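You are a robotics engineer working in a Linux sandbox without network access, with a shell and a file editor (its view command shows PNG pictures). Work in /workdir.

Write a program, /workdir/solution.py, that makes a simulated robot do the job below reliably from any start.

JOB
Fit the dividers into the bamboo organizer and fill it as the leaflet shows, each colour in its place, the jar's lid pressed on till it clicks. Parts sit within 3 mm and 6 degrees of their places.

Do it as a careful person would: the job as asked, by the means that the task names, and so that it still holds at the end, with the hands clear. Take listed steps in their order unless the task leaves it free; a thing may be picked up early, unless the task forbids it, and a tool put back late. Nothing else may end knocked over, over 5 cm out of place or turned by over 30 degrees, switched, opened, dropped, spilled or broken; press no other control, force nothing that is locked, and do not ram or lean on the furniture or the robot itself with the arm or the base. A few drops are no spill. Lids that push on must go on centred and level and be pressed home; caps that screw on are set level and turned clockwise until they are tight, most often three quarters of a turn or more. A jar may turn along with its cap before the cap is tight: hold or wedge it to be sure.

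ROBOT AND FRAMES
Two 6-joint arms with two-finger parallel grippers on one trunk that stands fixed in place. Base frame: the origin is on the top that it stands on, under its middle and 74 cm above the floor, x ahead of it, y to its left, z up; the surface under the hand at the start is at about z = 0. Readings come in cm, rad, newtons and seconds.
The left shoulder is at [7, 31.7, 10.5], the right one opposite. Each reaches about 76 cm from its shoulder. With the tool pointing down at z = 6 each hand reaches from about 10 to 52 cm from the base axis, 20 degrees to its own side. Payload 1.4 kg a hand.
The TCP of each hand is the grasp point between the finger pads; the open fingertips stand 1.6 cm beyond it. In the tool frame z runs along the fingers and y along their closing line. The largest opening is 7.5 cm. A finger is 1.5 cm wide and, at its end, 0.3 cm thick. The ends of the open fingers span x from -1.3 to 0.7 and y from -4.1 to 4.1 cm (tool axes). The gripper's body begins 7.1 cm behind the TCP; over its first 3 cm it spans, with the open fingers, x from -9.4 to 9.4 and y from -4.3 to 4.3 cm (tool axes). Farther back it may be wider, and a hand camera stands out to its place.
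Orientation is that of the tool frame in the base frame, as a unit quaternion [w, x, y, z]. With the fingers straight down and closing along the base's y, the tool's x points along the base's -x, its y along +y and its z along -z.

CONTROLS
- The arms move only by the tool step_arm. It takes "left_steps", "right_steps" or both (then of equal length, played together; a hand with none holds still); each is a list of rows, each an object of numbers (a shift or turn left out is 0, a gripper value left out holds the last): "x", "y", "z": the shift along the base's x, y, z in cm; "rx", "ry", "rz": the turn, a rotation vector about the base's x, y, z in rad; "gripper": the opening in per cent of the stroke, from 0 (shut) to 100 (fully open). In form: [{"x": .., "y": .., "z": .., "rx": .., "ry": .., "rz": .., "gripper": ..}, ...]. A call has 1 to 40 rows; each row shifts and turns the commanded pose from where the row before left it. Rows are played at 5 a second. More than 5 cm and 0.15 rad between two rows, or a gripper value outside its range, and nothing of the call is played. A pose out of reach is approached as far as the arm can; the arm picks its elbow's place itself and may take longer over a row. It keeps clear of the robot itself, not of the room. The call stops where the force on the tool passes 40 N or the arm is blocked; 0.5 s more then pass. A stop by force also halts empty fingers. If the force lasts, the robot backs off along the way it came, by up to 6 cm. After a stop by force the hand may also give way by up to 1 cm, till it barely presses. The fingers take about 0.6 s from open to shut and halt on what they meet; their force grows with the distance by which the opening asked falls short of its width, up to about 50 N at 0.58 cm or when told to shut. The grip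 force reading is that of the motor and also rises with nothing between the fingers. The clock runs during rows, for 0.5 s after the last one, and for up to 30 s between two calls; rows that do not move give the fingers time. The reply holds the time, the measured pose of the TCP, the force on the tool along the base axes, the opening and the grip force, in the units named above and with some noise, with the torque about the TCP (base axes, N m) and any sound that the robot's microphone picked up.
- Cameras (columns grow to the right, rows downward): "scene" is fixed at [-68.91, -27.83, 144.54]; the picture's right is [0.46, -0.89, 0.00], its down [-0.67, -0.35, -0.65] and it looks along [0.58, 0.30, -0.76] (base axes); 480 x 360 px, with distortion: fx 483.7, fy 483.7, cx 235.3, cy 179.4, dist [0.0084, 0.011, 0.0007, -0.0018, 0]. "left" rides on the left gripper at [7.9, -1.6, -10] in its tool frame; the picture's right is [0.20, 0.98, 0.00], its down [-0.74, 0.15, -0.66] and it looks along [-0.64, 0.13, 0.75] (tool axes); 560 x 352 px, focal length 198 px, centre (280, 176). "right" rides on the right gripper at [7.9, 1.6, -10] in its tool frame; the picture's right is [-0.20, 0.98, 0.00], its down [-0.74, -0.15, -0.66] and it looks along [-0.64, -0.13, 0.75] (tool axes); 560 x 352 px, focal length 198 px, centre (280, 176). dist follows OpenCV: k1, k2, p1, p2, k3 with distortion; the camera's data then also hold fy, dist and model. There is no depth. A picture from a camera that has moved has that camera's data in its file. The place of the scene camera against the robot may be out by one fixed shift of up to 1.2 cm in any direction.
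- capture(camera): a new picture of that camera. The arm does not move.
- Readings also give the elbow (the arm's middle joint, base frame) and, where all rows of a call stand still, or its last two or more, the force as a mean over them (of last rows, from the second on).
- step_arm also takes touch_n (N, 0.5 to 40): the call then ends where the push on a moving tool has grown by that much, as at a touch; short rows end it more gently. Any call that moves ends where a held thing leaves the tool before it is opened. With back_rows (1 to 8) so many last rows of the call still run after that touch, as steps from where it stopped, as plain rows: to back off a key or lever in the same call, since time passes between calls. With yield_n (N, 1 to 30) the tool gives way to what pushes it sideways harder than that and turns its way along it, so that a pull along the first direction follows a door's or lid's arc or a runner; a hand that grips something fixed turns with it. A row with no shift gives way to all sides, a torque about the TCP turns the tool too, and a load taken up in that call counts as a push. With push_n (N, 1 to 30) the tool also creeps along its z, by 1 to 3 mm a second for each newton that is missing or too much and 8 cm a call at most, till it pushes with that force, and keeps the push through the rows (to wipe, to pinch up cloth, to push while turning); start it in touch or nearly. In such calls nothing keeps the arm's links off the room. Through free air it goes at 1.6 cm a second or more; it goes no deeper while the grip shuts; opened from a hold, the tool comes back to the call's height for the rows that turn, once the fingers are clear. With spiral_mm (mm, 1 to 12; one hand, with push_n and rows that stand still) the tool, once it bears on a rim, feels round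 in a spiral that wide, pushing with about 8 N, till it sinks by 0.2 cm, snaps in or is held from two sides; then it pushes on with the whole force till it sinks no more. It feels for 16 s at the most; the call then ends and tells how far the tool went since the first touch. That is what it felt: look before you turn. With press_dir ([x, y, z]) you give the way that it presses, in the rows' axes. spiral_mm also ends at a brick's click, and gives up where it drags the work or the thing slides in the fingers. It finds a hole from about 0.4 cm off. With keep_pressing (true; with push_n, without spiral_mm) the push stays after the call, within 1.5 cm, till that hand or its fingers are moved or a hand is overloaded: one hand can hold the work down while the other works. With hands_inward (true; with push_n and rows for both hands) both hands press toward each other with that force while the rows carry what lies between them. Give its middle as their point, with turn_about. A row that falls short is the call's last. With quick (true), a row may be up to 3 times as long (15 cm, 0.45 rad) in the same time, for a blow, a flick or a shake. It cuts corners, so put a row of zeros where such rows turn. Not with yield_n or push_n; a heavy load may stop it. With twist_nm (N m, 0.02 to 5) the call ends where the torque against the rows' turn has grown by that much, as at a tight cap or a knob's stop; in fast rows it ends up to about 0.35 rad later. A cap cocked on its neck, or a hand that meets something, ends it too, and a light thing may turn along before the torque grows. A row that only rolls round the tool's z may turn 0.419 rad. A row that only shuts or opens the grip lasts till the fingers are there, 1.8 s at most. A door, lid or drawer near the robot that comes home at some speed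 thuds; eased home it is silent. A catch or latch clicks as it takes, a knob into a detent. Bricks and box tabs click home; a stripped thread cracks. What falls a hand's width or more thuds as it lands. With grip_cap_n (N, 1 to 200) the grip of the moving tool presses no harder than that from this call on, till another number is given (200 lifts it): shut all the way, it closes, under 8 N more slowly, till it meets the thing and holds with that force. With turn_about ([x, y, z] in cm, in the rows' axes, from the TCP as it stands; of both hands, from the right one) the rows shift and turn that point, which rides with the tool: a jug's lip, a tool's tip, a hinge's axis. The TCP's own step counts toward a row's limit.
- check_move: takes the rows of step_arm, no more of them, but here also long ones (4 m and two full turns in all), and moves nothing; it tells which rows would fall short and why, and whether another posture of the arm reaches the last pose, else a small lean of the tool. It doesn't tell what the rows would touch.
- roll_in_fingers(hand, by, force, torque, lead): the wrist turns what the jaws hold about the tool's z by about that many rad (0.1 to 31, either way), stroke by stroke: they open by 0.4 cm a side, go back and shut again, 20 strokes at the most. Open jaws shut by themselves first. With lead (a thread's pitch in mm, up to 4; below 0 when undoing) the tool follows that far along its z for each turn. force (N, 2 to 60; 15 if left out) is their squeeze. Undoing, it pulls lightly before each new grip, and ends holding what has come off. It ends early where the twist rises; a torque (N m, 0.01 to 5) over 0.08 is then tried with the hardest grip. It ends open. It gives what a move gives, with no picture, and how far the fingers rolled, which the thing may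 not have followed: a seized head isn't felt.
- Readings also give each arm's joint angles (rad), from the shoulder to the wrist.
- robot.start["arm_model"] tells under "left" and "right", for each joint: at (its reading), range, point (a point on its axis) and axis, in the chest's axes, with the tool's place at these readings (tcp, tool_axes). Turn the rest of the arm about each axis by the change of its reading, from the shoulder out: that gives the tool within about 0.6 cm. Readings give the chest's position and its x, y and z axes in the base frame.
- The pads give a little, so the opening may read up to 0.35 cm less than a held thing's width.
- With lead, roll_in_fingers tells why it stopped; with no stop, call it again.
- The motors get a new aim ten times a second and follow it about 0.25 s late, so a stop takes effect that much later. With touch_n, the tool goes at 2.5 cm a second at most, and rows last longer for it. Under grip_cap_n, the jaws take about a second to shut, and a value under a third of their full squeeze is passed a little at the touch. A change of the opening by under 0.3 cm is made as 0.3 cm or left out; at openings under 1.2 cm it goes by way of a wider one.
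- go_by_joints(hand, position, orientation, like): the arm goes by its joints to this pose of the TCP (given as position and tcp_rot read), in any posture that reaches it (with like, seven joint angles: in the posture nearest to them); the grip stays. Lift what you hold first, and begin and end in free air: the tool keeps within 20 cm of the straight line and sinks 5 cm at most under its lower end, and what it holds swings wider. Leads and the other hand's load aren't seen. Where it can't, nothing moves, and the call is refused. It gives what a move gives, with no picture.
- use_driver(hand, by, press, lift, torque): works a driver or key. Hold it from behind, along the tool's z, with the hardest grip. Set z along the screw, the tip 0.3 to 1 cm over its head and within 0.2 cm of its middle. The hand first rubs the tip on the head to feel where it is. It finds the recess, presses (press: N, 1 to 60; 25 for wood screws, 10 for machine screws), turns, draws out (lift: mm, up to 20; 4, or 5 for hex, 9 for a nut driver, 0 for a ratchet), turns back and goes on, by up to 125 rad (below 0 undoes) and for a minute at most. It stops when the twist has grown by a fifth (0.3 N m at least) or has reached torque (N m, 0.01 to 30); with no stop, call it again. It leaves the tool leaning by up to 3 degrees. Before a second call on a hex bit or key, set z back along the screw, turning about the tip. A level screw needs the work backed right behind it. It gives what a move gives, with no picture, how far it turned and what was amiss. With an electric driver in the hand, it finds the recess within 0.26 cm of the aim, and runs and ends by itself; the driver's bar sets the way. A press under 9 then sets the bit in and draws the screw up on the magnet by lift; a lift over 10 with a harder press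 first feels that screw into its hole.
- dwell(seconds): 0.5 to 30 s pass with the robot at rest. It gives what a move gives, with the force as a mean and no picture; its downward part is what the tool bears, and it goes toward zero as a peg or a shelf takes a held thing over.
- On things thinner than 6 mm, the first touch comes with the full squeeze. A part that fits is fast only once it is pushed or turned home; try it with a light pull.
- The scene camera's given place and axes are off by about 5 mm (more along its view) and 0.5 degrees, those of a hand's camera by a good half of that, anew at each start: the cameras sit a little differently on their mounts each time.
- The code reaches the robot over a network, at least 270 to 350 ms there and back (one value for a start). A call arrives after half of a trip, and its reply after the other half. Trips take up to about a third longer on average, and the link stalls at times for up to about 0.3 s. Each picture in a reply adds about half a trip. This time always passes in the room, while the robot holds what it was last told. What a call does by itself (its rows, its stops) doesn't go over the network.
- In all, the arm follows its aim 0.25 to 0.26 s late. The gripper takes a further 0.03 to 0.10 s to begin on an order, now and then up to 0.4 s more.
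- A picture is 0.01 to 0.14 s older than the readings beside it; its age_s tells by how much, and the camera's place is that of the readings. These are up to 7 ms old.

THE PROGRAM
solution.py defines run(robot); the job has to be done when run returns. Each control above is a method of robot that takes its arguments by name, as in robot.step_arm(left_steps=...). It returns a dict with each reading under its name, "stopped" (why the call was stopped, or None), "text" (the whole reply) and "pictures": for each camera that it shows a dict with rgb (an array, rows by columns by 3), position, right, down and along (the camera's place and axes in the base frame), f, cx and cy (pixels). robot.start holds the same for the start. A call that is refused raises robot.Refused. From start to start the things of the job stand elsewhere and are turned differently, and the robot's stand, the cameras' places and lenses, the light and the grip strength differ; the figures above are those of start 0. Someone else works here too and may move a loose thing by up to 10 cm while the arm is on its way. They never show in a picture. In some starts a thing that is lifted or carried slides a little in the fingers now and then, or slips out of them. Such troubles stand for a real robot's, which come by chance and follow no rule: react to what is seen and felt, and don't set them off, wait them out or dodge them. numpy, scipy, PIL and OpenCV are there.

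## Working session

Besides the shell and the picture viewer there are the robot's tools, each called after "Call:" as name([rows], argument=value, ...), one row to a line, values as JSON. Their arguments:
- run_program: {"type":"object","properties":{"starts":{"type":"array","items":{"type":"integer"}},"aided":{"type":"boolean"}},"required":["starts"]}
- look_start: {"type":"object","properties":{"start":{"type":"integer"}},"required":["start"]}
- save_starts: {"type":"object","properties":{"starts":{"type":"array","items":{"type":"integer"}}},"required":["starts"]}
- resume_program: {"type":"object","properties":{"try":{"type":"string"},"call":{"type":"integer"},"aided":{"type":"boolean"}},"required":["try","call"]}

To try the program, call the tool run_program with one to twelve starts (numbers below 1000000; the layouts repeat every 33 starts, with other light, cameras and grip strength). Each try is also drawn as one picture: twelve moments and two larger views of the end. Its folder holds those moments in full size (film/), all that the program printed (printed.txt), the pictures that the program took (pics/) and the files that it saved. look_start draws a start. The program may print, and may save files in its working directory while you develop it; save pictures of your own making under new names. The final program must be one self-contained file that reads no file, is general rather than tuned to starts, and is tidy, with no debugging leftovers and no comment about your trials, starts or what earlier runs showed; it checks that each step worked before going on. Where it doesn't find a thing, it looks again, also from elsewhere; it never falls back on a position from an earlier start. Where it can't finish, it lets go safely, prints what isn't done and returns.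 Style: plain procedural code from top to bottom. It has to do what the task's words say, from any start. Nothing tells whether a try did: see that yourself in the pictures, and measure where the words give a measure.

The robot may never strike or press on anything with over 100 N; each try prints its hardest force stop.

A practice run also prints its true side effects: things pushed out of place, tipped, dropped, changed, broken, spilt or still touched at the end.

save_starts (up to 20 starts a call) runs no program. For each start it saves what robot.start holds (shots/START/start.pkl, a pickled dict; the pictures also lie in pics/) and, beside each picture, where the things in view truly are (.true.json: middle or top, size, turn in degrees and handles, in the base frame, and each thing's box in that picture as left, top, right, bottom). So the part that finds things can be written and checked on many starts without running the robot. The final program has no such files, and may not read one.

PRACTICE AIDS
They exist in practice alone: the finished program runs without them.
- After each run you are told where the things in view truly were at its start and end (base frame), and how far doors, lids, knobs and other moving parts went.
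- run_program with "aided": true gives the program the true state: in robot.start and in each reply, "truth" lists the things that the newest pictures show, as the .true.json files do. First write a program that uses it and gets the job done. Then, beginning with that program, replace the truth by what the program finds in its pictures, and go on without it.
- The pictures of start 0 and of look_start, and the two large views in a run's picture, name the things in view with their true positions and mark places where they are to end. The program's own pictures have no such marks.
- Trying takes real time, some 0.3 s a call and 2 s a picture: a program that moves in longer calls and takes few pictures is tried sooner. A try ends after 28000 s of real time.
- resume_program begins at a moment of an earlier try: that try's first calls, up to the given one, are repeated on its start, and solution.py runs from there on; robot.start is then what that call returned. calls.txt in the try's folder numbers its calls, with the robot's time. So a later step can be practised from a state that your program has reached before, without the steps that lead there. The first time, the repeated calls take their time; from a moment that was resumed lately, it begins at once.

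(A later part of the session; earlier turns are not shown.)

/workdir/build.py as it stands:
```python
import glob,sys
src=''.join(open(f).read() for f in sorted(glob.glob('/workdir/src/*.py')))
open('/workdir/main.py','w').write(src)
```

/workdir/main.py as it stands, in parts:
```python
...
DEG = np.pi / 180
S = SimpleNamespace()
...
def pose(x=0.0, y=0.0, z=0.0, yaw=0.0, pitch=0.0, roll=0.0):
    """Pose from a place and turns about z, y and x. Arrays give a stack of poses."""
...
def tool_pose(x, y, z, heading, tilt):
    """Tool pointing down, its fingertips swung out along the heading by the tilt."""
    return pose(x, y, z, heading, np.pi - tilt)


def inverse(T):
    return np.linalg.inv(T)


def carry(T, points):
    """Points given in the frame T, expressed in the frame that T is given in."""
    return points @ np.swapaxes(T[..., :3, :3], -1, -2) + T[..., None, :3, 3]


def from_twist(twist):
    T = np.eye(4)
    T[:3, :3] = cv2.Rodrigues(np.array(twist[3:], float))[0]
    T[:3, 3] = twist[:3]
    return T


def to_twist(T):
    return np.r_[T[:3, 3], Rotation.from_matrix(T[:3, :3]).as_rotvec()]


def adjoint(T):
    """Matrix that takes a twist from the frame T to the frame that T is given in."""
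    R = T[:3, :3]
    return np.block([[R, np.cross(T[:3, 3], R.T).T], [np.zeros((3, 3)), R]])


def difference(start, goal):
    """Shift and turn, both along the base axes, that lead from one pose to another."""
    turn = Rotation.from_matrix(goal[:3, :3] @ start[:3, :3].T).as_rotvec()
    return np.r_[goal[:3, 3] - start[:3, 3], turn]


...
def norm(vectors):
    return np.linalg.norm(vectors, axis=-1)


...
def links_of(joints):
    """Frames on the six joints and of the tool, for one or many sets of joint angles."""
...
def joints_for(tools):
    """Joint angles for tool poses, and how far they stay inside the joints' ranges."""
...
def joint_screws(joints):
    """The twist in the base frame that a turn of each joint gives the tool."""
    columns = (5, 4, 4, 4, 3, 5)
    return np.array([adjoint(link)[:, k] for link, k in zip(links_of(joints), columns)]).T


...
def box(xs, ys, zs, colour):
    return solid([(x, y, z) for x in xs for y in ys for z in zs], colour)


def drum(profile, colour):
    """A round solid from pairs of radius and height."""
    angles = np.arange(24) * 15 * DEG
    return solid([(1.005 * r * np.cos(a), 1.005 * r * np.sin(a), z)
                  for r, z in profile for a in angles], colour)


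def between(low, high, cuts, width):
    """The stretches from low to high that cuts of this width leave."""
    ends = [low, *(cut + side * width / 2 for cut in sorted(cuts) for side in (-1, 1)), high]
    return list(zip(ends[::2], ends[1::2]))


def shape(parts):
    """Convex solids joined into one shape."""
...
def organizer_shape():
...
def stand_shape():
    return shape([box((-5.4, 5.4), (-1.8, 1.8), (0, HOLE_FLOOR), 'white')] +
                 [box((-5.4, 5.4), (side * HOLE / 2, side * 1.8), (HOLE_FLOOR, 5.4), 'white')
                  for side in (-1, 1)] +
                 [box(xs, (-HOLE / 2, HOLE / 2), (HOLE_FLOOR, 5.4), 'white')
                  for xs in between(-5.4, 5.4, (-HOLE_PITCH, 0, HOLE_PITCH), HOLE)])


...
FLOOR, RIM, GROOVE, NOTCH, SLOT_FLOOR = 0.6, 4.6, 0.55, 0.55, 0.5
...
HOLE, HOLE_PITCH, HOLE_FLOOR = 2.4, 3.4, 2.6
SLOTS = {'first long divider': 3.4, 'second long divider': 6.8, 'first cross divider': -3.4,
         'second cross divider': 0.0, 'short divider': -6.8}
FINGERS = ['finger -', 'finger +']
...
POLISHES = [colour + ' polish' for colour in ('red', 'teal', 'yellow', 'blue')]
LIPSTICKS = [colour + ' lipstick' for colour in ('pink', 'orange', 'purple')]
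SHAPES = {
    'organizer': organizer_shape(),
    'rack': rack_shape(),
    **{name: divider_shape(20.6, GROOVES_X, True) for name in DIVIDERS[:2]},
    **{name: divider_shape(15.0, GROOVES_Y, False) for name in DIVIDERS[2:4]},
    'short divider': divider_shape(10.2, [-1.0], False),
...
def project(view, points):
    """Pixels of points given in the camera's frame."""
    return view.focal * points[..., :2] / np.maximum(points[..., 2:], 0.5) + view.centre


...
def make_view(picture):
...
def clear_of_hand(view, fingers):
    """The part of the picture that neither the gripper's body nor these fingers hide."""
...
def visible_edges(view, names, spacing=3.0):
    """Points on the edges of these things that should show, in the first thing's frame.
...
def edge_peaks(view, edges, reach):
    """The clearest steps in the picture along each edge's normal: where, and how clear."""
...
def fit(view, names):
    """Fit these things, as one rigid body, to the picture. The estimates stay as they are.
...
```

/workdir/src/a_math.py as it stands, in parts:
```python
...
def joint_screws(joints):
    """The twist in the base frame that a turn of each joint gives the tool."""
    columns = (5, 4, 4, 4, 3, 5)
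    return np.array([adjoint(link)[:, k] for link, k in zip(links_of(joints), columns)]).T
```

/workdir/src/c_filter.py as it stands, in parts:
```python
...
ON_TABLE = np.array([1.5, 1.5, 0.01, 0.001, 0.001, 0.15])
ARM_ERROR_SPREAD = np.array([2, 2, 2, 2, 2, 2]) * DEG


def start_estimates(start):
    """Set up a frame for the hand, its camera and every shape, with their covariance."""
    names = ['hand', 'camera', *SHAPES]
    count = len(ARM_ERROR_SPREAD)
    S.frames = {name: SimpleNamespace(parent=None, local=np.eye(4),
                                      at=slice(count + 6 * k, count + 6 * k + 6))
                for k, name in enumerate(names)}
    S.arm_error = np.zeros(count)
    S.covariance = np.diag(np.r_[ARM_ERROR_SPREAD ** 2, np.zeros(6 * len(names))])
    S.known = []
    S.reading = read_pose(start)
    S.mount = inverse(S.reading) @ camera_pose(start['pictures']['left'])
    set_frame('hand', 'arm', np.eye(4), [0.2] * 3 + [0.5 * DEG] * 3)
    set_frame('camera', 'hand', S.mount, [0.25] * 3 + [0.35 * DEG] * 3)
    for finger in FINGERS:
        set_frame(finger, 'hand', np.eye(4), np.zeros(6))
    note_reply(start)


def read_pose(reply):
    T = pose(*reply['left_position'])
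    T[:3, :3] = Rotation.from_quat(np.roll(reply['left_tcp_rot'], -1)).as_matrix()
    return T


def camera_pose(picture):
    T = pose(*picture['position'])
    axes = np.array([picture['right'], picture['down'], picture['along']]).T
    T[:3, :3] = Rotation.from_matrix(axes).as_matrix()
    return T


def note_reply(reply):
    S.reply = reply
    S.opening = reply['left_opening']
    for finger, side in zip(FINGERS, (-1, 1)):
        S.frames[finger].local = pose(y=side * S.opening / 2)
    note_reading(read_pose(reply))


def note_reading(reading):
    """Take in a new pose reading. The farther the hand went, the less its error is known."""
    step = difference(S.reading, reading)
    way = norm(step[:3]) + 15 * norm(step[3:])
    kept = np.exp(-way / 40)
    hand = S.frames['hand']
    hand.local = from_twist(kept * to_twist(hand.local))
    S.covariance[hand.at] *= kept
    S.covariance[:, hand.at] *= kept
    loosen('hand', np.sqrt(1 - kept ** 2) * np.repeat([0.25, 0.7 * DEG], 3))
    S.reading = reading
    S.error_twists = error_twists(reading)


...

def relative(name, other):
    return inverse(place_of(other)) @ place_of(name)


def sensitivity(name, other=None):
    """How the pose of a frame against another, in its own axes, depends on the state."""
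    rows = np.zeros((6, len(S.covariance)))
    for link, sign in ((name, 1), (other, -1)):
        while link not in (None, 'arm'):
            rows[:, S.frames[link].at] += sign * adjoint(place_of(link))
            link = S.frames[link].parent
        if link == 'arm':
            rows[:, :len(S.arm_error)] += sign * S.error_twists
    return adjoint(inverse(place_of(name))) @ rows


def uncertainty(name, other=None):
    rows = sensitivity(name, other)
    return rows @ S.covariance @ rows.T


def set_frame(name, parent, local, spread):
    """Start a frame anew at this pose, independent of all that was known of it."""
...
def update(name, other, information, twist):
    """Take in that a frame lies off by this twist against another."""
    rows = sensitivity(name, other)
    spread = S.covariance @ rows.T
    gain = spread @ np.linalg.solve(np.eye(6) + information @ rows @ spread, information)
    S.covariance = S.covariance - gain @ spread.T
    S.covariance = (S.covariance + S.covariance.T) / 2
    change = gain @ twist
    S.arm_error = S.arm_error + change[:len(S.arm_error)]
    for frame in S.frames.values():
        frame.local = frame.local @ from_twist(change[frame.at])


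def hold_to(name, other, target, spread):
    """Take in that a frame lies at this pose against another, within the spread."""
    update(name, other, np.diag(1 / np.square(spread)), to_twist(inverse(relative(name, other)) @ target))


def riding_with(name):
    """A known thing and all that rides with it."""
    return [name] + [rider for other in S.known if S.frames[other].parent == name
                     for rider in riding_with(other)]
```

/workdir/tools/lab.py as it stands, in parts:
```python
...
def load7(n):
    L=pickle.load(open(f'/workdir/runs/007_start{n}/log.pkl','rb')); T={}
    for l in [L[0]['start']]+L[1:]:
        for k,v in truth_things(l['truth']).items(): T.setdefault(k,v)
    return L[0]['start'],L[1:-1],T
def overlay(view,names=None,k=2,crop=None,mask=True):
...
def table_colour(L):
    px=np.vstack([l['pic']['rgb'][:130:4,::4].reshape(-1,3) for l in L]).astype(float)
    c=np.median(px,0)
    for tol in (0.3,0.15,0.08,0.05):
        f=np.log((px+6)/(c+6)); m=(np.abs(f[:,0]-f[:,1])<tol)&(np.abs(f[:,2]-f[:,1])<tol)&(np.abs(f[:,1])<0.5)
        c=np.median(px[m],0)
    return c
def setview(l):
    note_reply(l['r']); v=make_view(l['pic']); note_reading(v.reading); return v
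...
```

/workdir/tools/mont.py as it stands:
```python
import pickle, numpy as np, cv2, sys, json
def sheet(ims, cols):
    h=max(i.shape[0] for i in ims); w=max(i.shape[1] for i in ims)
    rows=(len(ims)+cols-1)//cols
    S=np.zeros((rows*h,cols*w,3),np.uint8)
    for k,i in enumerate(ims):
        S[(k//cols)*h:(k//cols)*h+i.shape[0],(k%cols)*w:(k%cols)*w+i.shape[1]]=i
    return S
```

```bash
cd /workdir && python3 - <<'EOF'
s=open('src/c_filter.py').read()
s=s.replace("ARM_ERROR_SPREAD = np.array([2, 2, 2, 2, 2, 2]) * DEG\n","JOINT_ERROR_SPREAD = np.array([0.7, 0.9, 1.0, 4.0, 1.5, 2.0]) * DEG\n")
a=s.index("def start_estimates"); b=s.index("def read_pose")
s=s[:a]+'''def start_estimates(start):
    """Set up the joints' errors and a frame for each part of the arm and each shape."""
    names = ['base', 'hand', 'camera', *SHAPES]
    S.frames = {name: SimpleNamespace(parent=None, local=np.eye(4), at=slice(6 * k + 6, 6 * k + 12))
                for k, name in enumerate(names)}
    S.joint_error = np.zeros(6)
    S.covariance = np.diag(np.r_[JOINT_ERROR_SPREAD ** 2, np.zeros(6 * len(names))])
    S.known = []
    S.mount = inverse(read_pose(start)) @ camera_pose(start['pictures']['left'])
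    set_frame('base', None, np.eye(4), [2.0] * 3 + [0.8 * DEG] * 3)
    set_frame('hand', 'arm', np.eye(4), HAND_SPREAD)
    set_frame('camera', 'hand', S.mount, [0.25] * 3 + [0.35 * DEG] * 3)
    for finger in FINGERS:
        set_frame(finger, 'hand', np.eye(4), np.zeros(6))
    # In the middle of the work space the fingertips are read right to some millimetres.
    S.reading = tool_pose(40, 24, 8, 0, 0)
    S.joints = joints_for(S.reading)[0]
    hold_to('hand', None, S.reading, [0.6] * 3 + [1.0] * 3)
    note_reply(start)


'''+s[b:]
a=s.index("    S.reading = reading\n"); b=s.index("def relative(")
s=s[:a]+'''    S.reading, S.joints = reading, joints_for(reading)[0]
    work_out_arm()


def work_out_arm():
    S.arm = links_of(S.joints + S.joint_error)[-1]
    S.screws = joint_screws(S.joints + S.joint_error)


def place_of(name):
    """The estimated pose of a frame in the base frame."""
    if name is None:
        return np.eye(4)
    if name == 'arm':
        return S.frames['base'].local @ S.arm
    return place_of(S.frames[name].parent) @ S.frames[name].local


'''+s[b:]
s=s.replace("""    S.joints = joints_for(S.reading)[0]
    hold_to""","""    note_reading(S.reading)
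    hold_to""")
s=s.replace("""        while link not in (None, 'arm'):
            rows[:, S.frames[link].at] += sign * adjoint(place_of(link))
            link = S.frames[link].parent
        if link == 'arm':
            rows[:, :len(S.arm_error)] += sign * S.error_twists
""","""        while link is not None:
            if link == 'arm':
                rows[:, :6] += sign * adjoint(place_of('base')) @ S.screws
                link = 'base'
            rows[:, S.frames[link].at] += sign * adjoint(place_of(link))
            link = S.frames[link].parent
""")
s=s.replace("    S.arm_error = S.arm_error + change[:len(S.arm_error)]\n","    S.joint_error = S.joint_error + change[:6]\n    work_out_arm()\n")
s=s.replace("np.repeat([0.25, 0.7 * DEG], 3)","HAND_SPREAD")
s=s.replace("JOINT_ERROR_SPREAD =","HAND_SPREAD = np.repeat([0.13, 0.3 * DEG], 3)\nJOINT_ERROR_SPREAD =")
s=s.replace("way / 40","way / 30")
open('src/c_filter.py','w').write(s)
EOF
python3 build.py; cd tools; cat > cal1.py <<'EOF'
from lab import *
st=int(sys.argv[1])
start,L,T=load7(st); start_estimates(start); S.table_colour=table_colour(L)
for n,P in T.items():
    if 'divider' in n: set_frame(n,'rack',pose(0,SLOTS[n],0.5),[.1,.03,.01,.01,.001,.002])
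    else: set_frame(n,None,P,[.04,.04,.001,1e-4,1e-4,0.3*DEG])
    S.known.append(n)
out=[]
order=[l for l in L if l['tag']=='org']+[l for l in L if l['tag']!='org']
for k,l in enumerate(order):
    t0=time.time(); v=setview(l); msg=''; H0=place_of('hand')
    r=fit(v,S.known)
    if r and r.share>0.7: update('organizer','camera',0.1*r.information,r.twist); msg+=' all %.2f'%r.share
    else: print(k,'skipped',r and r.share); continue
    for n in ['organizer','rack','stand','jar']+POLISHES+LIPSTICKS+['lid']:
        r=fit(v,riding_with(n))
        if r is None or r.length<40: continue
        ok=r.share>0.6
        if not ok: msg+=f' {n[:4]}:{r.share:.2f}!'
        if ok: update(n,'camera',r.information,r.twist)
    tw=difference(H0,place_of('hand'))
    if len(sys.argv)>2: print(k,l['tag'],'jump',tw[:3],tw[3:]/DEG,msg,'%.1fs'%(time.time()-t0))
    out.append(dict(l=l,frames=copy.deepcopy(S.frames),je=S.joint_error.copy(),mount=S.mount,table=S.table_colour,known=S.known))
print(st,'joints',S.joint_error/DEG,'base',to_twist(S.frames['base'].local)*[1,1,1,57,57,57],'mount',difference(S.mount,S.frames['camera'].local)*[1,1,1,57,57,57], np.sqrt(np.diag(uncertainty('camera','hand')))[:3])
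pickle.dump(out,open(f'/workdir/v/cal{st}.pkl','wb'))
EOF
export OMP_NUM_THREADS=1 OPENBLAS_NUM_THREADS=1; (for s in 1 4 13; do python3 cal1.py $s v > ../v/l$s.txt; done & for s in 19 21 35; do python3 cal1.py $s v > ../v/l$s.txt; done; wait); cat ../v/l1.txt; tail -qn1 ../v/l{4,13,19,21,35}.txt; grep -e '!' -e skipped ../v/l*.txt
```

```text
0 org jump [-0.05  0.81 -0.1 ] [ 1.84  4.21 -2.45]  all 0.93 orga:0.26! rack:0.17! stan:0.06! 0.4s
1 skipped 0.2443820224719101
2 skipped 0.20941176470588235
3 skipped 0.4358974358974359
4 skipped 0.21606648199445982
5 skipped 0.3116883116883117
6 org jump [ 0.4   0.25 -0.02] [ 2.11 -1.99  1.07]  all 0.82 orga:0.39! rack:0.30! red :0.06! pink:0.11! 0.3s
7 skipped 0.24199288256227758
8 skipped 0.1873198847262248
9 skipped 0.21148825065274152
10 skipped 0.13636363636363635
11 skipped 0.32325581395348835
12 skipped 0.2857142857142857
13 skipped 0.3172866520787746
14 skipped 0.34831460674157305
15 skipped 0.2125
16 skipped 0.1837270341207349
17 skipped 0.2196078431372549
18 skipped 0.20474137931034483
19 skipped 0.40380549682875266
20 skipped 0.2365988909426987
21 skipped 0.31329113924050633
22 skipped 0.2347417840375587
23 skipped 0.24786324786324787
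24 skipped 0.33793103448275863
1 joints [ 0.85  0.3   0.05  2.38  2.68 -3.69] base [ 1.49 -0.09 -0.28  0.79  0.13  0.98] mount [ 0.26 -0.13 -0.04 -0.57  0.63 -0.07] [0.16 0.21 0.18]
4 joints [ 0.01  2.27 -0.34 -1.02  1.82 -4.9 ] base [ 0.63  2.05  0.44  2.14 -0.51 -0.01] mount [ 0.62  0.16 -0.15 -0.31  1.02 -0.23] [0.16 0.2  0.18]
13 joints [ 0.49 -0.29 -1.01 -1.7  -6.95  1.21] base [-1.59 -2.91  0.84 -1.94  0.17  0.71] mount [-0.28  0.07 -0.07  0.76 -0.1   0.04] [0.12 0.18 0.15]
19 joints [-1.32 -1.26  0.39  1.11 -6.07  1.38] base [-1.17  1.19  1.64  0.09  3.87 -1.6 ] mount [-0.04  0.07  0.1  -0.22  1.31  0.01] [0.15 0.2  0.15]
21 joints [ 1.08  0.88 -1.25 -1.57  3.17  6.19] base [-0.48 -0.57 -0.68  1.26 -0.05  1.43] mount [ 0.38  0.08 -0.19  0.02 -0.11  0.15] [0.23 0.22 0.22]
35 joints [-1.53  0.53 -1.68  4.11 -6.05 -1.4 ] base [-1.44  2.48  0.26  1.3   1.98 -1.82] mount [-1.01 -0.25  0.12 -0.02 -1.2   0.35] [0.17 0.18 0.15]
../v/l1.txt:0 org jump [-0.05  0.81 -0.1 ] [ 1.84  4.21 -2.45]  all 0.93 orga:0.26! rack:0.17! stan:0.06! 0.4s
../v/l1.txt:1 skipped 0.2443820224719101
../v/l1.txt:2 skipped 0.20941176470588235
../v/l1.txt:3 skipped 0.4358974358974359
../v/l1.txt:4 skipped 0.21606648199445982
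../v/l1.txt:5 skipped 0.3116883116883117
../v/l1.txt:6 org jump [ 0.4   0.25 -0.02] [ 2.11 -1.99  1.07]  all 0.82 orga:0.39! rack:0.30! red :0.06! pink:0.11! 0.3s
../v/l1.txt:7 skipped 0.24199288256227758
../v/l1.txt:8 skipped 0.1873198847262248
../v/l1.txt:9 skipped 0.21148825065274152
../v/l1.txt:10 skipped 0.13636363636363635
../v/l1.txt:11 skipped 0.32325581395348835
../v/l1.txt:12 skipped 0.2857142857142857
../v/l1.txt:13 skipped 0.3172866520787746
../v/l1.txt:14 skipped 0.34831460674157305
../v/l1.txt:15 skipped 0.2125
../v/l1.txt:16 skipped 0.1837270341207349
../v/l1.txt:17 skipped 0.2196078431372549
../v/l1.txt:18 skipped 0.20474137931034483
../v/l1.txt:19 skipped 0.40380549682875266
../v/l1.txt:20 skipped 0.2365988909426987
../v/l1.txt:21 skipped 0.31329113924050633
../v/l1.txt:22 skipped 0.2347417840375587
../v/l1.txt:23 skipped 0.24786324786324787
../v/l1.txt:24 skipped 0.33793103448275863
../v/l13.txt:0 org jump [-0.41 -1.01  0.48] [-1.1  -3.13  1.01]  all 0.98 orga:0.48! stan:0.26! oran:0.39! 0.3s
../v/l13.txt:1 org jump [ 0.2   1.52 -0.18] [-1.33  0.15 -3.72]  all 0.82 orga:0.59! rack:0.53! stan:0.46! pink:0.14! oran:0.18! 0.2s
../v/l13.txt:2 org jump [ 0.03 -1.05  0.12] [-0.57 -0.48  0.26]  all 0.98 orga:0.13! rack:0.29! stan:0.28! pink:0.19! 0.3s
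../v/l13.txt:3 skipped 0.3342036553524804
../v/l13.txt:4 skipped 0.2513812154696133
../v/l13.txt:5 skipped 0.5258964143426295
../v/l13.txt:6 org jump [-0.29 -0.1  -0.  ] [0.88 0.25 0.93]  all 0.93 orga:0.03! rack:0.26! red :0.54! 0.3s
../v/l13.txt:7 skipped 0.6
../v/l13.txt:8 skipped 0.22413793103448276
../v/l13.txt:9 skipped 0.18025751072961374
../v/l13.txt:10 skipped 0.4
../v/l13.txt:11 skipped 0.37545126353790614
../v/l13.txt:12 rack jump [-0.54 -2.95 -0.59] [-5.86  1.17  2.71]  all 0.84 rack:0.16! 0.2s
../v/l13.txt:13 skipped 0.0975609756097561
../v/l13.txt:14 skipped 0.19553072625698323
../v/l13.txt:15 skipped 0.06859205776173286
../v/l13.txt:16 skipped 0.07234042553191489
../v/l13.txt:17 skipped 0.13612565445026178
../v/l13.txt:18 skipped 0.11442786069651742
../v/l13.txt:19 skipped 0.1590909090909091
../v/l13.txt:20 skipped 0.18023255813953487
../v/l13.txt:21 skipped 0.16802168021680217
../v/l13.txt:22 skipped 0.12091503267973856
../v/l13.txt:23 skipped 0.13249211356466878
../v/l13.txt:24 skipped 0.1046831955922865
../v/l19.txt:0 org jump [-0.3   0.69 -1.28] [2.12 4.42 0.68]  all 0.91 orga:0.49! rack:0.34! 0.3s
../v/l19.txt:1 org jump [0.28 0.47 0.05] [-2.71  1.47 -1.79]  all 0.87 orga:0.22! rack:0.32! stan:0.37! red :0.18! 0.2s
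../v/l19.txt:2 org jump [-0.44 -0.58  0.41] [-0.73 -1.34 -0.36]  all 0.91 orga:0.14! rack:0.12! stan:0.34! oran:0.60! 0.3s
../v/l19.txt:3 skipped 0.2841726618705036
../v/l19.txt:4 skipped 0.20853080568720378
../v/l19.txt:5 skipped 0.2698412698412698
../v/l19.txt:6 skipped 0.18407960199004975
../v/l19.txt:7 skipped 0.05741626794258373
../v/l19.txt:8 first jump [-0.53 -0.74 -0.13] [-0.87  1.18  0.34]  all 0.85 orga:0.04! red :0.09! yell:0.17! pink:0.08! 0.3s
../v/l19.txt:9 skipped 0.2653061224489796
../v/l19.txt:10 skipped 0.40977443609022557
../v/l19.txt:11 skipped 0.06
../v/l19.txt:12 skipped 0.3021978021978022
../v/l19.txt:13 skipped 0.11068702290076336
../v/l19.txt:14 skipped 0.08974358974358974
../v/l19.txt:15 skipped 0.1453900709219858
../v/l19.txt:16 skipped 0.12903225806451613
../v/l19.txt:17 skipped 0.22981366459627328
../v/l19.txt:18 skipped 0.10893854748603352
../v/l19.txt:19 skipped 0.08695652173913043
../v/l19.txt:20 skipped 0.15705128205128205
../v/l19.txt:21 skipped 0.13953488372093023
../v/l19.txt:22 skipped 0.15463917525773196
../v/l21.txt:0 org jump [0.09 0.68 0.36] [ 0.29 -0.59  1.32]  all 0.92 orga:0.59! 0.4s
../v/l21.txt:1 org jump [-0.26 -1.56  0.01] [ 1.2  -0.63  3.21]  all 0.86 orga:0.33! rack:0.17! stan:0.08! pink:0.18! 0.2s
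../v/l21.txt:2 skipped 0.33665338645418325
../v/l21.txt:3 skipped 0.22636103151862463
../v/l21.txt:4 skipped 0.37249283667621774
../v/l21.txt:5 skipped 0.34334763948497854
../v/l21.txt:6 skipped 0.41935483870967744
../v/l21.txt:7 skipped 0.4604651162790698
../v/l21.txt:8 skipped 0.4031746031746032
../v/l21.txt:9 skipped 0.32
../v/l21.txt:10 skipped 0.41007194244604317
../v/l21.txt:11 skipped 0.510989010989011
../v/l21.txt:12 skipped 0.4005037783375315
../v/l21.txt:13 rack jump [-0.51  0.83 -0.39] [ 1.84 -0.71  0.6 ]  all 0.88 rack:0.16! 0.3s
../v/l21.txt:14 skipped 0.28929384965831434
../v/l21.txt:15 skipped 0.23415977961432508
../v/l21.txt:16 skipped 0.2868525896414343
../v/l21.txt:17 skipped 0.2756756756756757
../v/l21.txt:18 skipped 0.32840236686390534
../v/l21.txt:19 skipped 0.29449838187702265
../v/l21.txt:20 skipped 0.22811059907834103
../v/l21.txt:21 skipped 0.34877384196185285
../v/l21.txt:22 skipped 0.24367088607594936
../v/l21.txt:23 skipped 0.16300940438871472
../v/l21.txt:24 skipped 0.2289855072463768
../v/l35.txt:0 org jump [-1.    0.76 -0.89] [ 0.95  3.3  -0.22]  all 0.94 orga:0.29! oran:0.29! 0.3s
../v/l35.txt:1 skipped 0.31444759206798867
../v/l35.txt:2 skipped 0.24438902743142144
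../v/l35.txt:3 skipped 0.13897280966767372
../v/l35.txt:4 org jump [-0.   -0.35  0.25] [-0.37  1.83 -0.49]  all 0.92 orga:0.21! rack:0.33! red :0.43! 0.2s
../v/l35.txt:5 org jump [-0.69 -0.05  0.22] [-0.9   1.66 -0.93]  all 0.72 orga:0.09! rack:0.29! red :0.10! 0.2s
../v/l35.txt:6 skipped 0.23178807947019867
../v/l35.txt:7 skipped 0.1392857142857143
../v/l35.txt:8 skipped 0.2028985507246377
../v/l35.txt:9 skipped 0.29642857142857143
../v/l35.txt:10 skipped 0.3174061433447099
../v/l35.txt:11 skipped 0.08571428571428572
../v/l35.txt:12 rack jump [-0.07  0.52  0.29] [ 2.38 -1.8   1.48]  all 0.95 orga:0.31! rack:0.20! 0.3s
../v/l35.txt:13 skipped 0.1952054794520548
../v/l35.txt:14 skipped 0.18716577540106952
../v/l35.txt:15 skipped 0.13527851458885942
../v/l35.txt:16 skipped 0.15605095541401273
../v/l35.txt:17 skipped 0.2638888888888889
../v/l35.txt:18 skipped 0.16819571865443425
../v/l35.txt:19 skipped 0.10955710955710955
../v/l35.txt:20 items jump [ 0.6   1.14 -0.53] [-1.31  0.1  -2.58]  all 0.89 orga:0.38! stan:0.18! red :0.24! teal:0.25! yell:0.33! pink:0.00! oran:0.14! purp:0.04! 0.3s
../v/l35.txt:21 skipped 0.1925925925925926
../v/l35.txt:22 skipped 0.2290909090909091
../v/l4.txt:0 org jump [ 1.22  2.95 -0.36] [ 1.86  2.46 -3.78]  all 0.92 rack:0.47! 0.3s
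../v/l4.txt:1 skipped 0.49523809523809526
../v/l4.txt:2 skipped 0.4222222222222222
../v/l4.txt:3 skipped 0.396
../v/l4.txt:4 skipped 0.3946360153256705
../v/l4.txt:5 skipped 0.6397058823529411
../v/l4.txt:6 skipped 0.4
../v/l4.txt:7 skipped 0.4816053511705686
../v/l4.txt:8 skipped 0.3870967741935484
../v/l4.txt:9 skipped 0.2852233676975945
../v/l4.txt:10 skipped 0.5348837209302325
../v/l4.txt:11 skipped 0.1087866108786611
../v/l4.txt:12 skipped 0.2971014492753623
../v/l4.txt:13 skipped 0.37464788732394366
../v/l4.txt:14 skipped 0.28214285714285714
../v/l4.txt:15 skipped 0.4246575342465753
../v/l4.txt:16 items jump [-1.17 -2.19 -0.01] [ 0.77 -2.03  1.6 ]  all 0.88 orga:0.36! red :0.14! teal:0.09! yell:0.14! pink:0.07! oran:0.40! purp:0.56! lid:0.35! 0.3s
../v/l4.txt:17 skipped 0.4580152671755725
../v/l4.txt:18 skipped 0.35180722891566263
../v/l4.txt:19 skipped 0.23093681917211328
../v/l4.txt:20 skipped 0.2530487804878049
../v/l4.txt:21 skipped 0.1826086956521739
../v/l4.txt:22 items jump [ 0.7  -0.39 -0.07] [ 0.48 -1.12  1.79]  all 0.92 orga:0.41! stan:0.29! teal:0.04! yell:0.06! pink:0.39! oran:0.35! purp:0.39! 0.3s
```

```bash
cd /workdir && python3 - <<'EOF'
s=open('src/a_math.py').read()
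s=s.replace("""    columns = (5, 4, 4, 4, 3, 5)
    return np.array([adjoint(link)[:, k] for link, k in zip(links_of(joints), columns)]).T
""","""    screws = [adjoint(link)[:, axis] for link, axis in zip(links_of(joints), (5, 4, 4, 4, 3, 5))]
    return np.array(screws).T * [-1, 1, 1, 1, -1, -1]
""")
open('src/a_math.py','w').write(s)
EOF
python3 build.py; cd tools; export OMP_NUM_THREADS=1 OPENBLAS_NUM_THREADS=1; (for s in 1 4 13; do python3 cal1.py $s v > ../v/l$s.txt; done & for s in 19 21 35; do python3 cal1.py $s v > ../v/l$s.txt; done; wait); head -14 ../v/l1.txt; tail -qn1 ../v/l{1,4,13,19,21,35}.txt; grep -e '!' -e skipped ../v/l*.txt | head -20
```

```text
0 org jump [-0.15  0.3  -0.04] [-0.1   4.77  3.13]  all 0.93 0.3s
1 org jump [ 0.04  0.1  -0.04] [ 0.04  0.01 -0.19]  all 0.97 0.2s
2 org jump [-0.04  0.03  0.08] [-0.08  0.04 -0.06]  all 0.93 yell:0.60! 0.4s
3 org jump [0.14 0.01 0.07] [ 0.01 -0.16  0.13]  all 0.92 0.3s
4 org jump [-0.08  0.13 -0.18] [-0.2   0.21 -0.27]  all 0.92 0.3s
5 org jump [ 0.07  0.06 -0.05] [0.1  0.02 0.09]  all 0.85 0.2s
6 org jump [ 0.09  0.02 -0.02] [ 0.02 -0.05  0.12]  all 0.87 teal:0.55! 0.3s
7 org jump [-0.03  0.06 -0.14] [ 0.1   0.18 -0.19]  all 0.81 0.2s
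8 org jump [ 0.09 -0.05  0.07] [ 0.19 -0.09  0.02]  all 0.93 0.3s
9 org jump [-0.05  0.09 -0.05] [-0.01  0.19  0.14]  all 0.93 0.2s
10 first jump [ 0.12  0.1  -0.29] [-1.16 -1.22  0.11]  all 0.97 0.2s
11 rack jump [ 0.07 -0.16 -0.03] [-0.3   0.   -0.13]  all 0.91 0.2s
12 rack jump [-0.04  0.02 -0.12] [-0.11  0.08  0.18]  all 0.90 0.2s
13 skipped 0.5321782178217822
1 joints [-0.3   1.13 -0.04  4.62 -1.99  2.68] base [ 2.3   0.36 -0.9   0.17 -1.36  0.2 ] mount [ 0.1  -0.03 -0.22 -0.09  0.33 -0.05] [0.09 0.1  0.08]
4 joints [-0.1   0.43 -0.4   4.05 -0.17  0.9 ] base [ 1.64  0.32 -0.9   0.15 -0.59  0.  ] mount [-0.06  0.02 -0.2   0.1  -0.22 -0.  ] [0.1  0.11 0.09]
13 joints [ 0.11  0.79  0.07 -3.01  0.36 -0.58] base [-1.05 -0.13 -0.14  0.19 -0.91 -0.06] mount [ 0.19  0.16 -0.51 -0.03  0.14 -0.05] [0.09 0.1  0.09]
19 joints [-0.01  1.39 -2.69  6.82  0.38 -1.37] base [ 1.81 -0.03 -1.38  0.26 -0.8  -0.15] mount [ 0.39 -0.09 -0.01  0.16 -0.08  0.05] [0.1  0.12 0.09]
21 joints [-0.1   0.48 -0.11 -0.59 -0.64 -1.17] base [-0.16 -0.09  0.05  0.07 -0.37  0.14] mount [ 0.06  0.32 -0.4  -0.05  0.01 -0.09] [0.09 0.11 0.09]
35 joints [ 0.14  0.71 -2.11  5.9   0.9  -0.64] base [ 1.54  0.19 -1.16  0.49 -0.47 -0.32] mount [ 0.56 -0.28 -0.38 -0.14 -0.19  0.09] [0.11 0.12 0.1 ]
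../v/l1.txt:2 org jump [-0.04  0.03  0.08] [-0.08  0.04 -0.06]  all 0.93 yell:0.60! 0.4s
../v/l1.txt:6 org jump [ 0.09  0.02 -0.02] [ 0.02 -0.05  0.12]  all 0.87 teal:0.55! 0.3s
../v/l1.txt:13 skipped 0.5321782178217822
../v/l13.txt:13 skipped 0.15040650406504066
../v/l19.txt:7 skipped 0.09268292682926829
../v/l19.txt:11 skipped 0.07335907335907337
../v/l19.txt:12 skipped 0.25120772946859904
../v/l19.txt:13 skipped 0.24437299035369775
../v/l19.txt:19 items jump [ 0.01 -0.03  0.02] [-0.21 -0.31  0.01]  all 0.83 oran:0.58! 0.2s
../v/l35.txt:1 skipped 0.19941348973607037
../v/l35.txt:2 skipped 0.22115384615384615
../v/l35.txt:3 skipped 0.17801047120418848
../v/l35.txt:7 skipped 0.16326530612244897
../v/l35.txt:11 skipped 0.14885496183206107
../v/l35.txt:13 skipped 0.21700879765395895
../v/l35.txt:15 items jump [ 0.01  0.04 -0.01] [ 0.11 -0.06 -0.05]  all 0.93 red :0.60! 0.3s
../v/l4.txt:11 skipped 0.07664233576642336
../v/l4.txt:12 skipped 0.3591331269349845
../v/l4.txt:16 items jump [0.01 0.03 0.03] [0.05 0.08 0.01]  all 0.90 yell:0.58! 0.2s
../v/l4.txt:19 items jump [ 0.02 -0.07  0.01] [-0.04 -0.23 -0.03]  all 0.92 purp:0.55! 0.3s
```

```bash
cd /workdir/tools; export OMP_NUM_THREADS=1 OPENBLAS_NUM_THREADS=1; cat > cal5.py <<'EOF'
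from lab import *
import re
VV=[]
for st in (1,4,13,19,21,35):
    for d in pickle.load(open(f'/workdir/v/cal{st}.pkl','rb'))[::2]:
        if not VV: start_estimates(load7(1)[0])
        S.frames=d['frames']; S.mount=d['mount']; S.table_colour=d['table']; S.joint_error=d['je']; keep=S.frames['hand'].local
        v=setview(d['l']); S.frames['hand'].local=keep
        v.likely=v.likely.astype(np.float16); v.rgb=None
        VV.append((d,v,S.arm.copy()))
def score(names):
    tot=[]
    for d,v,arm in VV:
        S.frames=d['frames']; S.arm=arm; S.known=d['known']
        for n in names:
            if n not in S.known or norm(relative(n,'camera')[:3,3])>(32 if n not in('rack',) else 40): continue
            e=visible_edges(v,riding_with(n) if n=='rack' else [n],2.0)
            if len(e.points)<10: continue
            e.outer=e.inner
            o,c=edge_peaks(v,e,2); tot.append((c*np.exp(-0.5*(o/0.6)**2)).max(0))
    return np.concatenate(tot).mean()
def tune(names,make,p,steps):
    p=np.array(p,float)
    def f(p):
        for n in names: SHAPES[n]=make(n,*p)
        return score(names)
    for it in range(2):
        for i,s in enumerate(steps):
            c=[p+np.eye(len(p))[i]*s*k/(1+it) for k in (-2,-1,0,1,2)]; r=[f(x) for x in c]; p=c[int(np.argmax(r))]
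    print(names[0],p,f(p),flush=True)
def setg(**k):
    for a,b in k.items(): setattr(M,a,b)
if sys.argv[1]=='a':
    tune(POLISHES,lambda n,r0,z1,z2,r2,r3,zc:shape([drum([(r0-0.1,0),(r0,0.12),(r0,z1),(r2,z2)],n.split()[0]),drum([(r2,z2),(r3,zc)],n.split()[0])]),[1.65,3.3,4.2,.85,.8,8],[.04,.2,.2,.04,.04,.06])
    tune(['jar'],lambda n,r,z1,r2,z2,b:shape([drum([(r-b,0),(r,b),(r,z1)],'green'),drum([(r2,z1),(r2,z2)],'green')]),[2.5,6,2.3,7,.15],[.04,.2,.06,.08,.06])
    tune(['lid'],lambda n,r,z:shape([drum([(r,0),(r,z)],'white')]),[2.6,1.4],[.04,.05])
    tune(LIPSTICKS,lambda n,z,r,t:shape([drum([(r,0),(r,z)],'black'),drum([(r,z),(r,t)],n.split()[0])]),[2.3,1,7.2],[.2,.03,.06])
else:
    tune(['stand'],lambda n,a,b,c:(setg(HOLE=a,HOLE_PITCH=b,HOLE_FLOOR=c),stand_shape())[1],[2.4,3.4,2.6],[.1,.08,.3])
    tune(['organizer'],lambda n,a,b:(setg(GROOVE=a,FLOOR=b),organizer_shape())[1],[.55,.6],[.05,.1])
    tune(['rack'],lambda n,a,b,c,g:shape([box((-a,a),(-b,b),(0,.5),'pale')]+[box((-a,a),ys,(.5,c),'pale') for ys in between(-b,b,SLOTS.values(),g)]),[4.5,8.2,1.7,.55],[.1,.1,.1,.08])
EOF
time (python3 cal5.py a & python3 cal5.py b; wait)
```

```text
Traceback (most recent call last):
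  File "/workdir/tools/cal5.py", line 34, in <module>
    tune(POLISHES,lambda n,r0,z1,z2,r2,r3,zc:shape([drum([(r0-0.1,0),(r0,0.12),(r0,z1),(r2,z2)],n.split()[0]),drum([(r2,z2),(r3,zc)],n.split()[0])]),[1.65,3.3,4.2,.85,.8,8],[.04,.2,.2,.04,.04,.06])
    ~~~~^^^^^^^^^^^^^^^^^^^^^^^^^^^^^^^^^^^^^^^^^^^^^^^^^^^^^^^^^^^^^^^^^^^^^^^^^^^^^^^^^^^^^^^^^^^^^^^^^^^^^^^^^^^^^^^^^^^^^^^^^^^^^^^^^^^^^^^^^^^^^^^^^^^^^^^^^^^^^^^^^^^^^^^^^^^^^^^^^^^^^^^^^^^^^
  File "/workdir/tools/cal5.py", line 29, in tune
    c=[p+np.eye(len(p))[i]*s*k/(1+it) for k in (-2,-1,0,1,2)]; r=[f(x) for x in c]; p=c[int(np.argmax(r))]
                                                                  ~^^^
  File "/workdir/tools/cal5.py", line 26, in f
    return score(names)
  File "/workdir/tools/cal5.py", line 20, in score
    o,c=edge_peaks(v,e,2); tot.append((c*np.exp(-0.5*(o/0.6)**2)).max(0))
        ~~~~~~~~~~^^^^^^^
  File "/workdir/main.py", line 634, in edge_peaks
    0.3 + np.clip(colour_step(view, edges, pixels, 2), -0.25, 0.7))
                  ~~~~~~~~~~~^^^^^^^^^^^^^^^^^^^^^^^^
  File "/workdir/main.py", line 602, in colour_step
    step[:, own] = sample(share, pixels[:, own] - offset) - sample(share, pixels[:, own] + offset)
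                   ~~~~~~^^^^^^^^^^^^^^^^^^^^^^^^^^^^^^^^
  File "/workdir/main.py", line 455, in sample
    return cv2.remap(image, flat, None, cv2.INTER_LINEAR).reshape(pixels.shape[:-1] + image.shape[2:])
           ~~~~~~~~~^^^^^^^^^^^^^^^^^^^^^^^^^^^^^^^^^^^^^
cv2.error: OpenCV(4.12.0) /io/opencv/modules/imgproc/src/imgwarp.cpp:1807: error: (-215:Assertion failed) ifunc != 0 in function 'remap'

Traceback (most recent call last):
  File "/workdir/tools/cal5.py", line 39, in <module>
    tune(['stand'],lambda n,a,b,c:(setg(HOLE=a,HOLE_PITCH=b,HOLE_FLOOR=c),stand_shape())[1],[2.4,3.4,2.6],[.1,.08,.3])
    ~~~~^^^^^^^^^^^^^^^^^^^^^^^^^^^^^^^^^^^^^^^^^^^^^^^^^^^^^^^^^^^^^^^^^^^^^^^^^^^^^^^^^^^^^^^^^^^^^^^^^^^^^^^^^^^^^^
  File "/workdir/tools/cal5.py", line 29, in tune
    c=[p+np.eye(len(p))[i]*s*k/(1+it) for k in (-2,-1,0,1,2)]; r=[f(x) for x in c]; p=c[int(np.argmax(r))]
                                                                  ~^^^
  File "/workdir/tools/cal5.py", line 26, in f
    return score(names)
  File "/workdir/tools/cal5.py", line 20, in score
    o,c=edge_peaks(v,e,2); tot.append((c*np.exp(-0.5*(o/0.6)**2)).max(0))
        ~~~~~~~~~~^^^^^^^
  File "/workdir/main.py", line 634, in edge_peaks
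    0.3 + np.clip(colour_step(view, edges, pixels, 2), -0.25, 0.7))
                  ~~~~~~~~~~~^^^^^^^^^^^^^^^^^^^^^^^^
  File "/workdir/main.py", line 602, in colour_step
    step[:, own] = sample(share, pixels[:, own] - offset) - sample(share, pixels[:, own] + offset)
                   ~~~~~~^^^^^^^^^^^^^^^^^^^^^^^^^^^^^^^^
  File "/workdir/main.py", line 455, in sample
    return cv2.remap(image, flat, None, cv2.INTER_LINEAR).reshape(pixels.shape[:-1] + image.shape[2:])
           ~~~~~~~~~^^^^^^^^^^^^^^^^^^^^^^^^^^^^^^^^^^^^^
cv2.error: OpenCV(4.12.0) /io/opencv/modules/imgproc/src/imgwarp.cpp:1807: error: (-215:Assertion failed) ifunc != 0 in function 'remap'


real	0m5.433s
user	0m9.184s
sys	0m1.454s
```

```bash
cd /workdir/tools; cat > t2.py <<'EOF'
from lab import *
ims=[]
for n in range(33):
    s=pickle.load(open(f'/workdir/shots/{n}/start.pkl','rb')); ims.append(s['pictures']['left']['rgb'])
s=pickle.load(open(f'/workdir/shots/7/start.pkl','rb')); start_estimates(s); S.table_colour=np.ones(3)*120
v=make_view(s['pictures']['left']); v.clear=clear_of_hand(v,[]); v.rgb=np.clip(v.rgb**0.6*9,0,255)
cv2.imwrite('/workdir/v/a.png',overlay(v,FINGERS,k=4,crop=(100,120,440,320)))
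EOF
python3 t2.py
```

```text
(no output)
```

View /workdir/v/a.png

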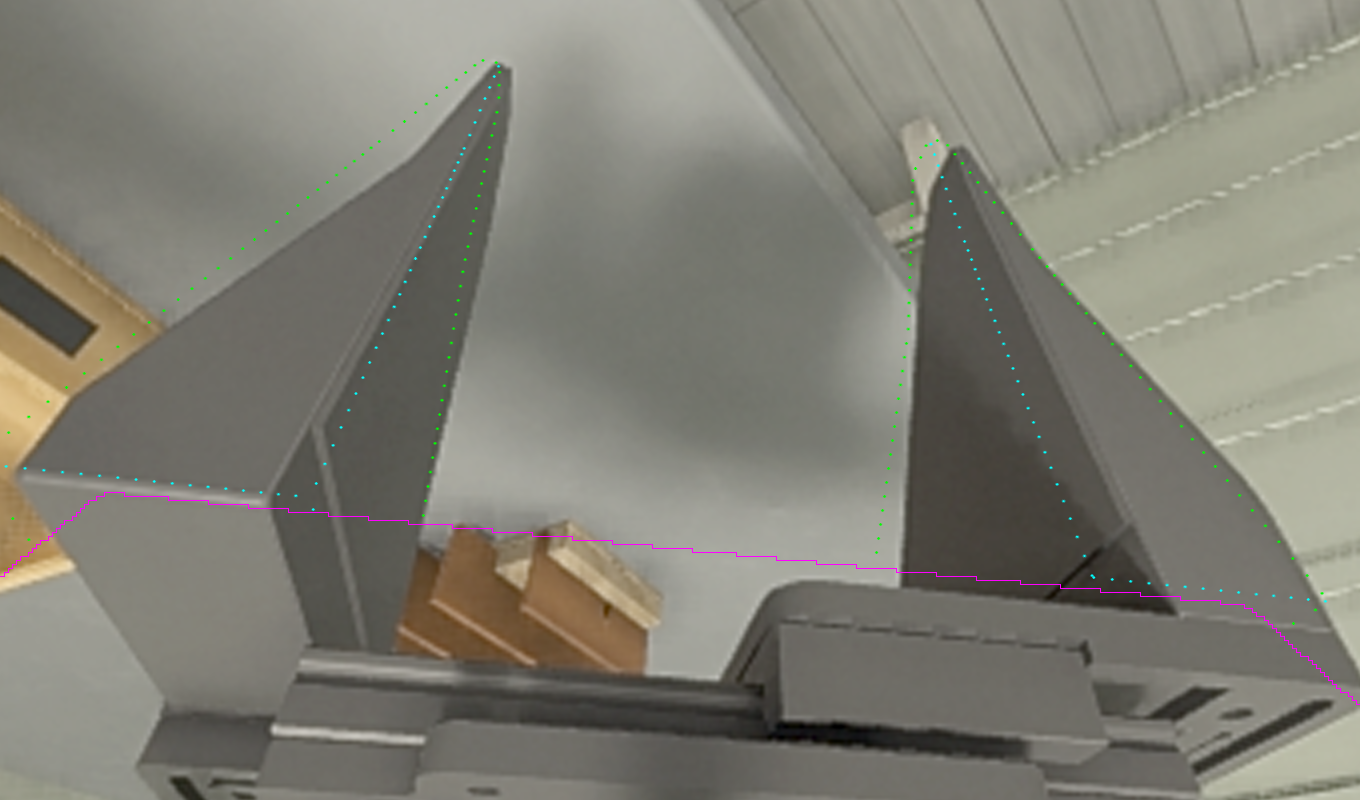

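```bash
cd /workdir/tools; export OMP_NUM_THREADS=1 OPENBLAS_NUM_THREADS=1; sed -i 's/v.likely=v.likely.astype(np.float16); v.rgb=None/v.rgb=None; v.likely=[v.likely[0]]*14/' cal5.py
cat > cal6.py <<'EOF'
from lab import *
from scipy.optimize import least_squares
# silhouette points of both fingers in 33 pictures, then a joint fit of polylines and mounts
def rings(p):
    z0,z1,z2,n0,n1,n2,f0,f1,f2,t0,t1,t2,i2,zf=p
    return [(z0,(f0,n0),0,t0),(z1,(f1,n1),0,t1),(z2,(f2,n2),i2,t2)],zf
def lines(p,side,op):
    (a,b,c),zf=rings(p); Y=lambda y:side*(op/2+y)
    outer=np.array([[r[1][1],Y(r[3]),r[0]] for r in (a,b,c)]); inner=np.array([[a[1][1],Y(0),a[0]]]+[[r[1][0],Y(r[2]),r[0]] for r in (a,b,c)])
    return np.vstack([outer[::-1],inner])
p0=np.array([1.5,-0.9,-5.6,0.7,0.7,0.7,-0.1,-1.6,-7,0.25,0.9,2.6,0.2,0]); D=[]
for n in range(33):
    s=pickle.load(open(f'/workdir/shots/{n}/start.pkl','rb')); pic=s['pictures']['left']; g=cv2.GaussianBlur(pic['rgb'].astype(np.float32).mean(2),(0,0),0.7)
    mt=inverse(read_pose(s))@camera_pose(pic); ref=np.median(g[215:235,180:190]); pts=[]
    for side,cx in((-1,200),(1,355)):
        pp=[]
        lab=cv2.connectedComponents(cv2.morphologyEx((g<ref*1.25+8).astype(np.uint8),cv2.MORPH_OPEN,np.ones((3,3))))[1]; m=lab==lab[230,cx]
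        for y in range(125,215 if side<0 else 235,2):
            xs=np.flatnonzero(m[y,cx-70:cx+70])+cx-70
            if len(xs)<3 or len(xs)!=xs[-1]-xs[0]+1: continue
            for x,sg in((xs[0],-1),(xs[-1],1)):
                d=sg*np.gradient(g[y,x-5:x+6]); k=1+d[1:-1].argmax()
                if d[k]>8: pp.append((x-5+k+0.5*(d[k+1]-d[k-1])/(2*d[k]-d[k-1]-d[k+1]+1e-6),y))
        pts.append(np.array(pp))
    if min(map(len,pts))>35: D.append((mt,s['left_opening'],pts,n))
print(len(D))
v=SimpleNamespace(focal=197.5,centre=np.array([279.5,175.5]))
def dist(P,L):
    a,b=L[:-1],L[1:]; t=np.clip(((P[:,None]-a)*(b-a)).sum(-1)/((b-a)**2).sum(-1),0,1); d=P[:,None]-a-t[...,None]*(b-a); k=norm(d).argmin(1); d=d[np.arange(len(P)),k]; e=(b-a)[k]
    return norm(d)*np.sign(d[:,0]*e[:,1]-d[:,1]*e[:,0])
def one(p,m,d):
    C=inverse(d[0]@from_twist(m)); return np.concatenate([dist(P,project(v,carry(C,lines(p,s,7.5)))) for s,P in zip((-1,1),d[2])]+[m[:3]/0.25,m[3:]/(0.35*DEG)])
from scipy.linalg import block_diag
sp=np.hstack([np.ones((sum(len(one(p0,np.zeros(6),d)) for d in D),14)),block_diag(*[np.ones((len(one(p0,np.zeros(6),d)),6)) for d in D])]); sp=np.vstack([sp,np.eye(14,sp.shape[1])])
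sg=np.array([.1,1,1,.05,.1,.1,.5,1,1,.3,1,1,.3,1])
f=lambda x:np.concatenate([one(x[:14],x[14+6*i:20+6*i],d) for i,d in enumerate(D)]+[(x[:14]-p0)/sg])
x=np.r_[p0,np.zeros(6*len(D))]
for fs in (4,1,0.5): x=least_squares(f,x,jac_sparsity=sp,loss='soft_l1' if fs>2 else 'cauchy',f_scale=fs,max_nfev=25,x_scale='jac').x
print(x[:14],np.median(np.abs(f(x)))); m=x[14:].reshape(-1,6); print(m.mean(0),m.std(0),[(d[3],(d[0][:3,:3]@k[:3]).round(2)) for d,k in zip(D,m) if d[3] in(1,4,13,19,21)])
EOF
time (python3 cal5.py a & python3 cal6.py;  python3 cal5.py b; wait)
```

```text
22
[ 1.45 -2.04 -6.35  0.57  1.03  1.57 -0.52 -3.15 -5.28  0.3   0.51  1.62  0.26  0.  ] 0.22628194130004414
[ 0.91  0.09  0.09  0.   -0.06 -0.02] [1.09 0.56 0.39 0.03 0.07 0.01] [(21, array([-0.06,  0.55, -0.7 ]))]
stand [2.25 3.4  2.75] 0.37973610422017456
red polish [1.59 3.   4.3  0.85 0.78 8.  ] 0.38023945997910785
jar [2.52 6.3  2.27 7.   0.21] 0.3573136203556425
lid [2.6  1.35] 0.4407693924288286
organizer [0.47 0.55] 0.42962980598448197
pink lipstick [2.4  0.97 7.14] 0.3738341162469231
rack [4.5  8.2  1.7  0.63] 0.3735083104863455
real	0m34.979s
user	1m0.279s
sys	0m4.817s
```

```bash
cd /workdir/tools; export OMP_NUM_THREADS=1 OPENBLAS_NUM_THREADS=1; python3 - <<'EOF'
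s=open('cal6.py').read()
s=s.replace("[dist(P,project(v,carry(C,lines(p,s,7.5)))) for s,P in zip((-1,1),d[2])]","[rob(dist(P,project(v,carry(C,lines(p,s,7.5))))) for s,P in zip((-1,1),d[2])]")
s=s.replace("def one(","FS=4\ndef rob(r): return np.sign(r)*np.sqrt(np.log1p((r/FS)**2))*FS*0.6\ndef one(")
s=s.replace("for fs in (4,1,0.5): x=least_squares(f,x,jac_sparsity=sp,loss='soft_l1' if fs>2 else 'cauchy',f_scale=fs,","for FS in (5,2,0.7): x=least_squares(f,x,jac_sparsity=sp,")
s+='''
ims=[]
for i,d in list(enumerate(D))[::2][:9]:
    im=cv2.resize(pickle.load(open(f'/workdir/shots/{d[3]}/start.pkl','rb'))['pictures']['left']['rgb'][...,::-1],None,fx=2,fy=2)
    for s,P in zip((-1,1),d[2]):
        L=project(v,carry(inverse(d[0]@from_twist(m[i])),lines(x[:14],s,7.5))); cv2.polylines(im,[((L*2+.5)*16).astype(np.int32)],False,(0,255,0),1,cv2.LINE_AA,4)
        for p in P: cv2.circle(im,tuple((p*2+.5).round().astype(int)),1,(0,0,255),-1)
    ims.append(im[240:520,260:860])
cv2.imwrite('/workdir/v/a.png',sheet(ims,3))
'''
open('cal6.py','w').write(s)
EOF
python3 cal6.py
```

```text
22
[ 1.42 -1.23 -5.35  0.71  0.72  0.72 -0.48 -2.55 -6.93  0.25  0.71  2.42  0.53  0.  ] 0.08759036343927365
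[ 0.01  0.    0.03  0.    0.   -0.  ] [0.16 0.17 0.32 0.   0.   0.  ] [(21, array([ 0.07,  0.24, -0.49]))]
```

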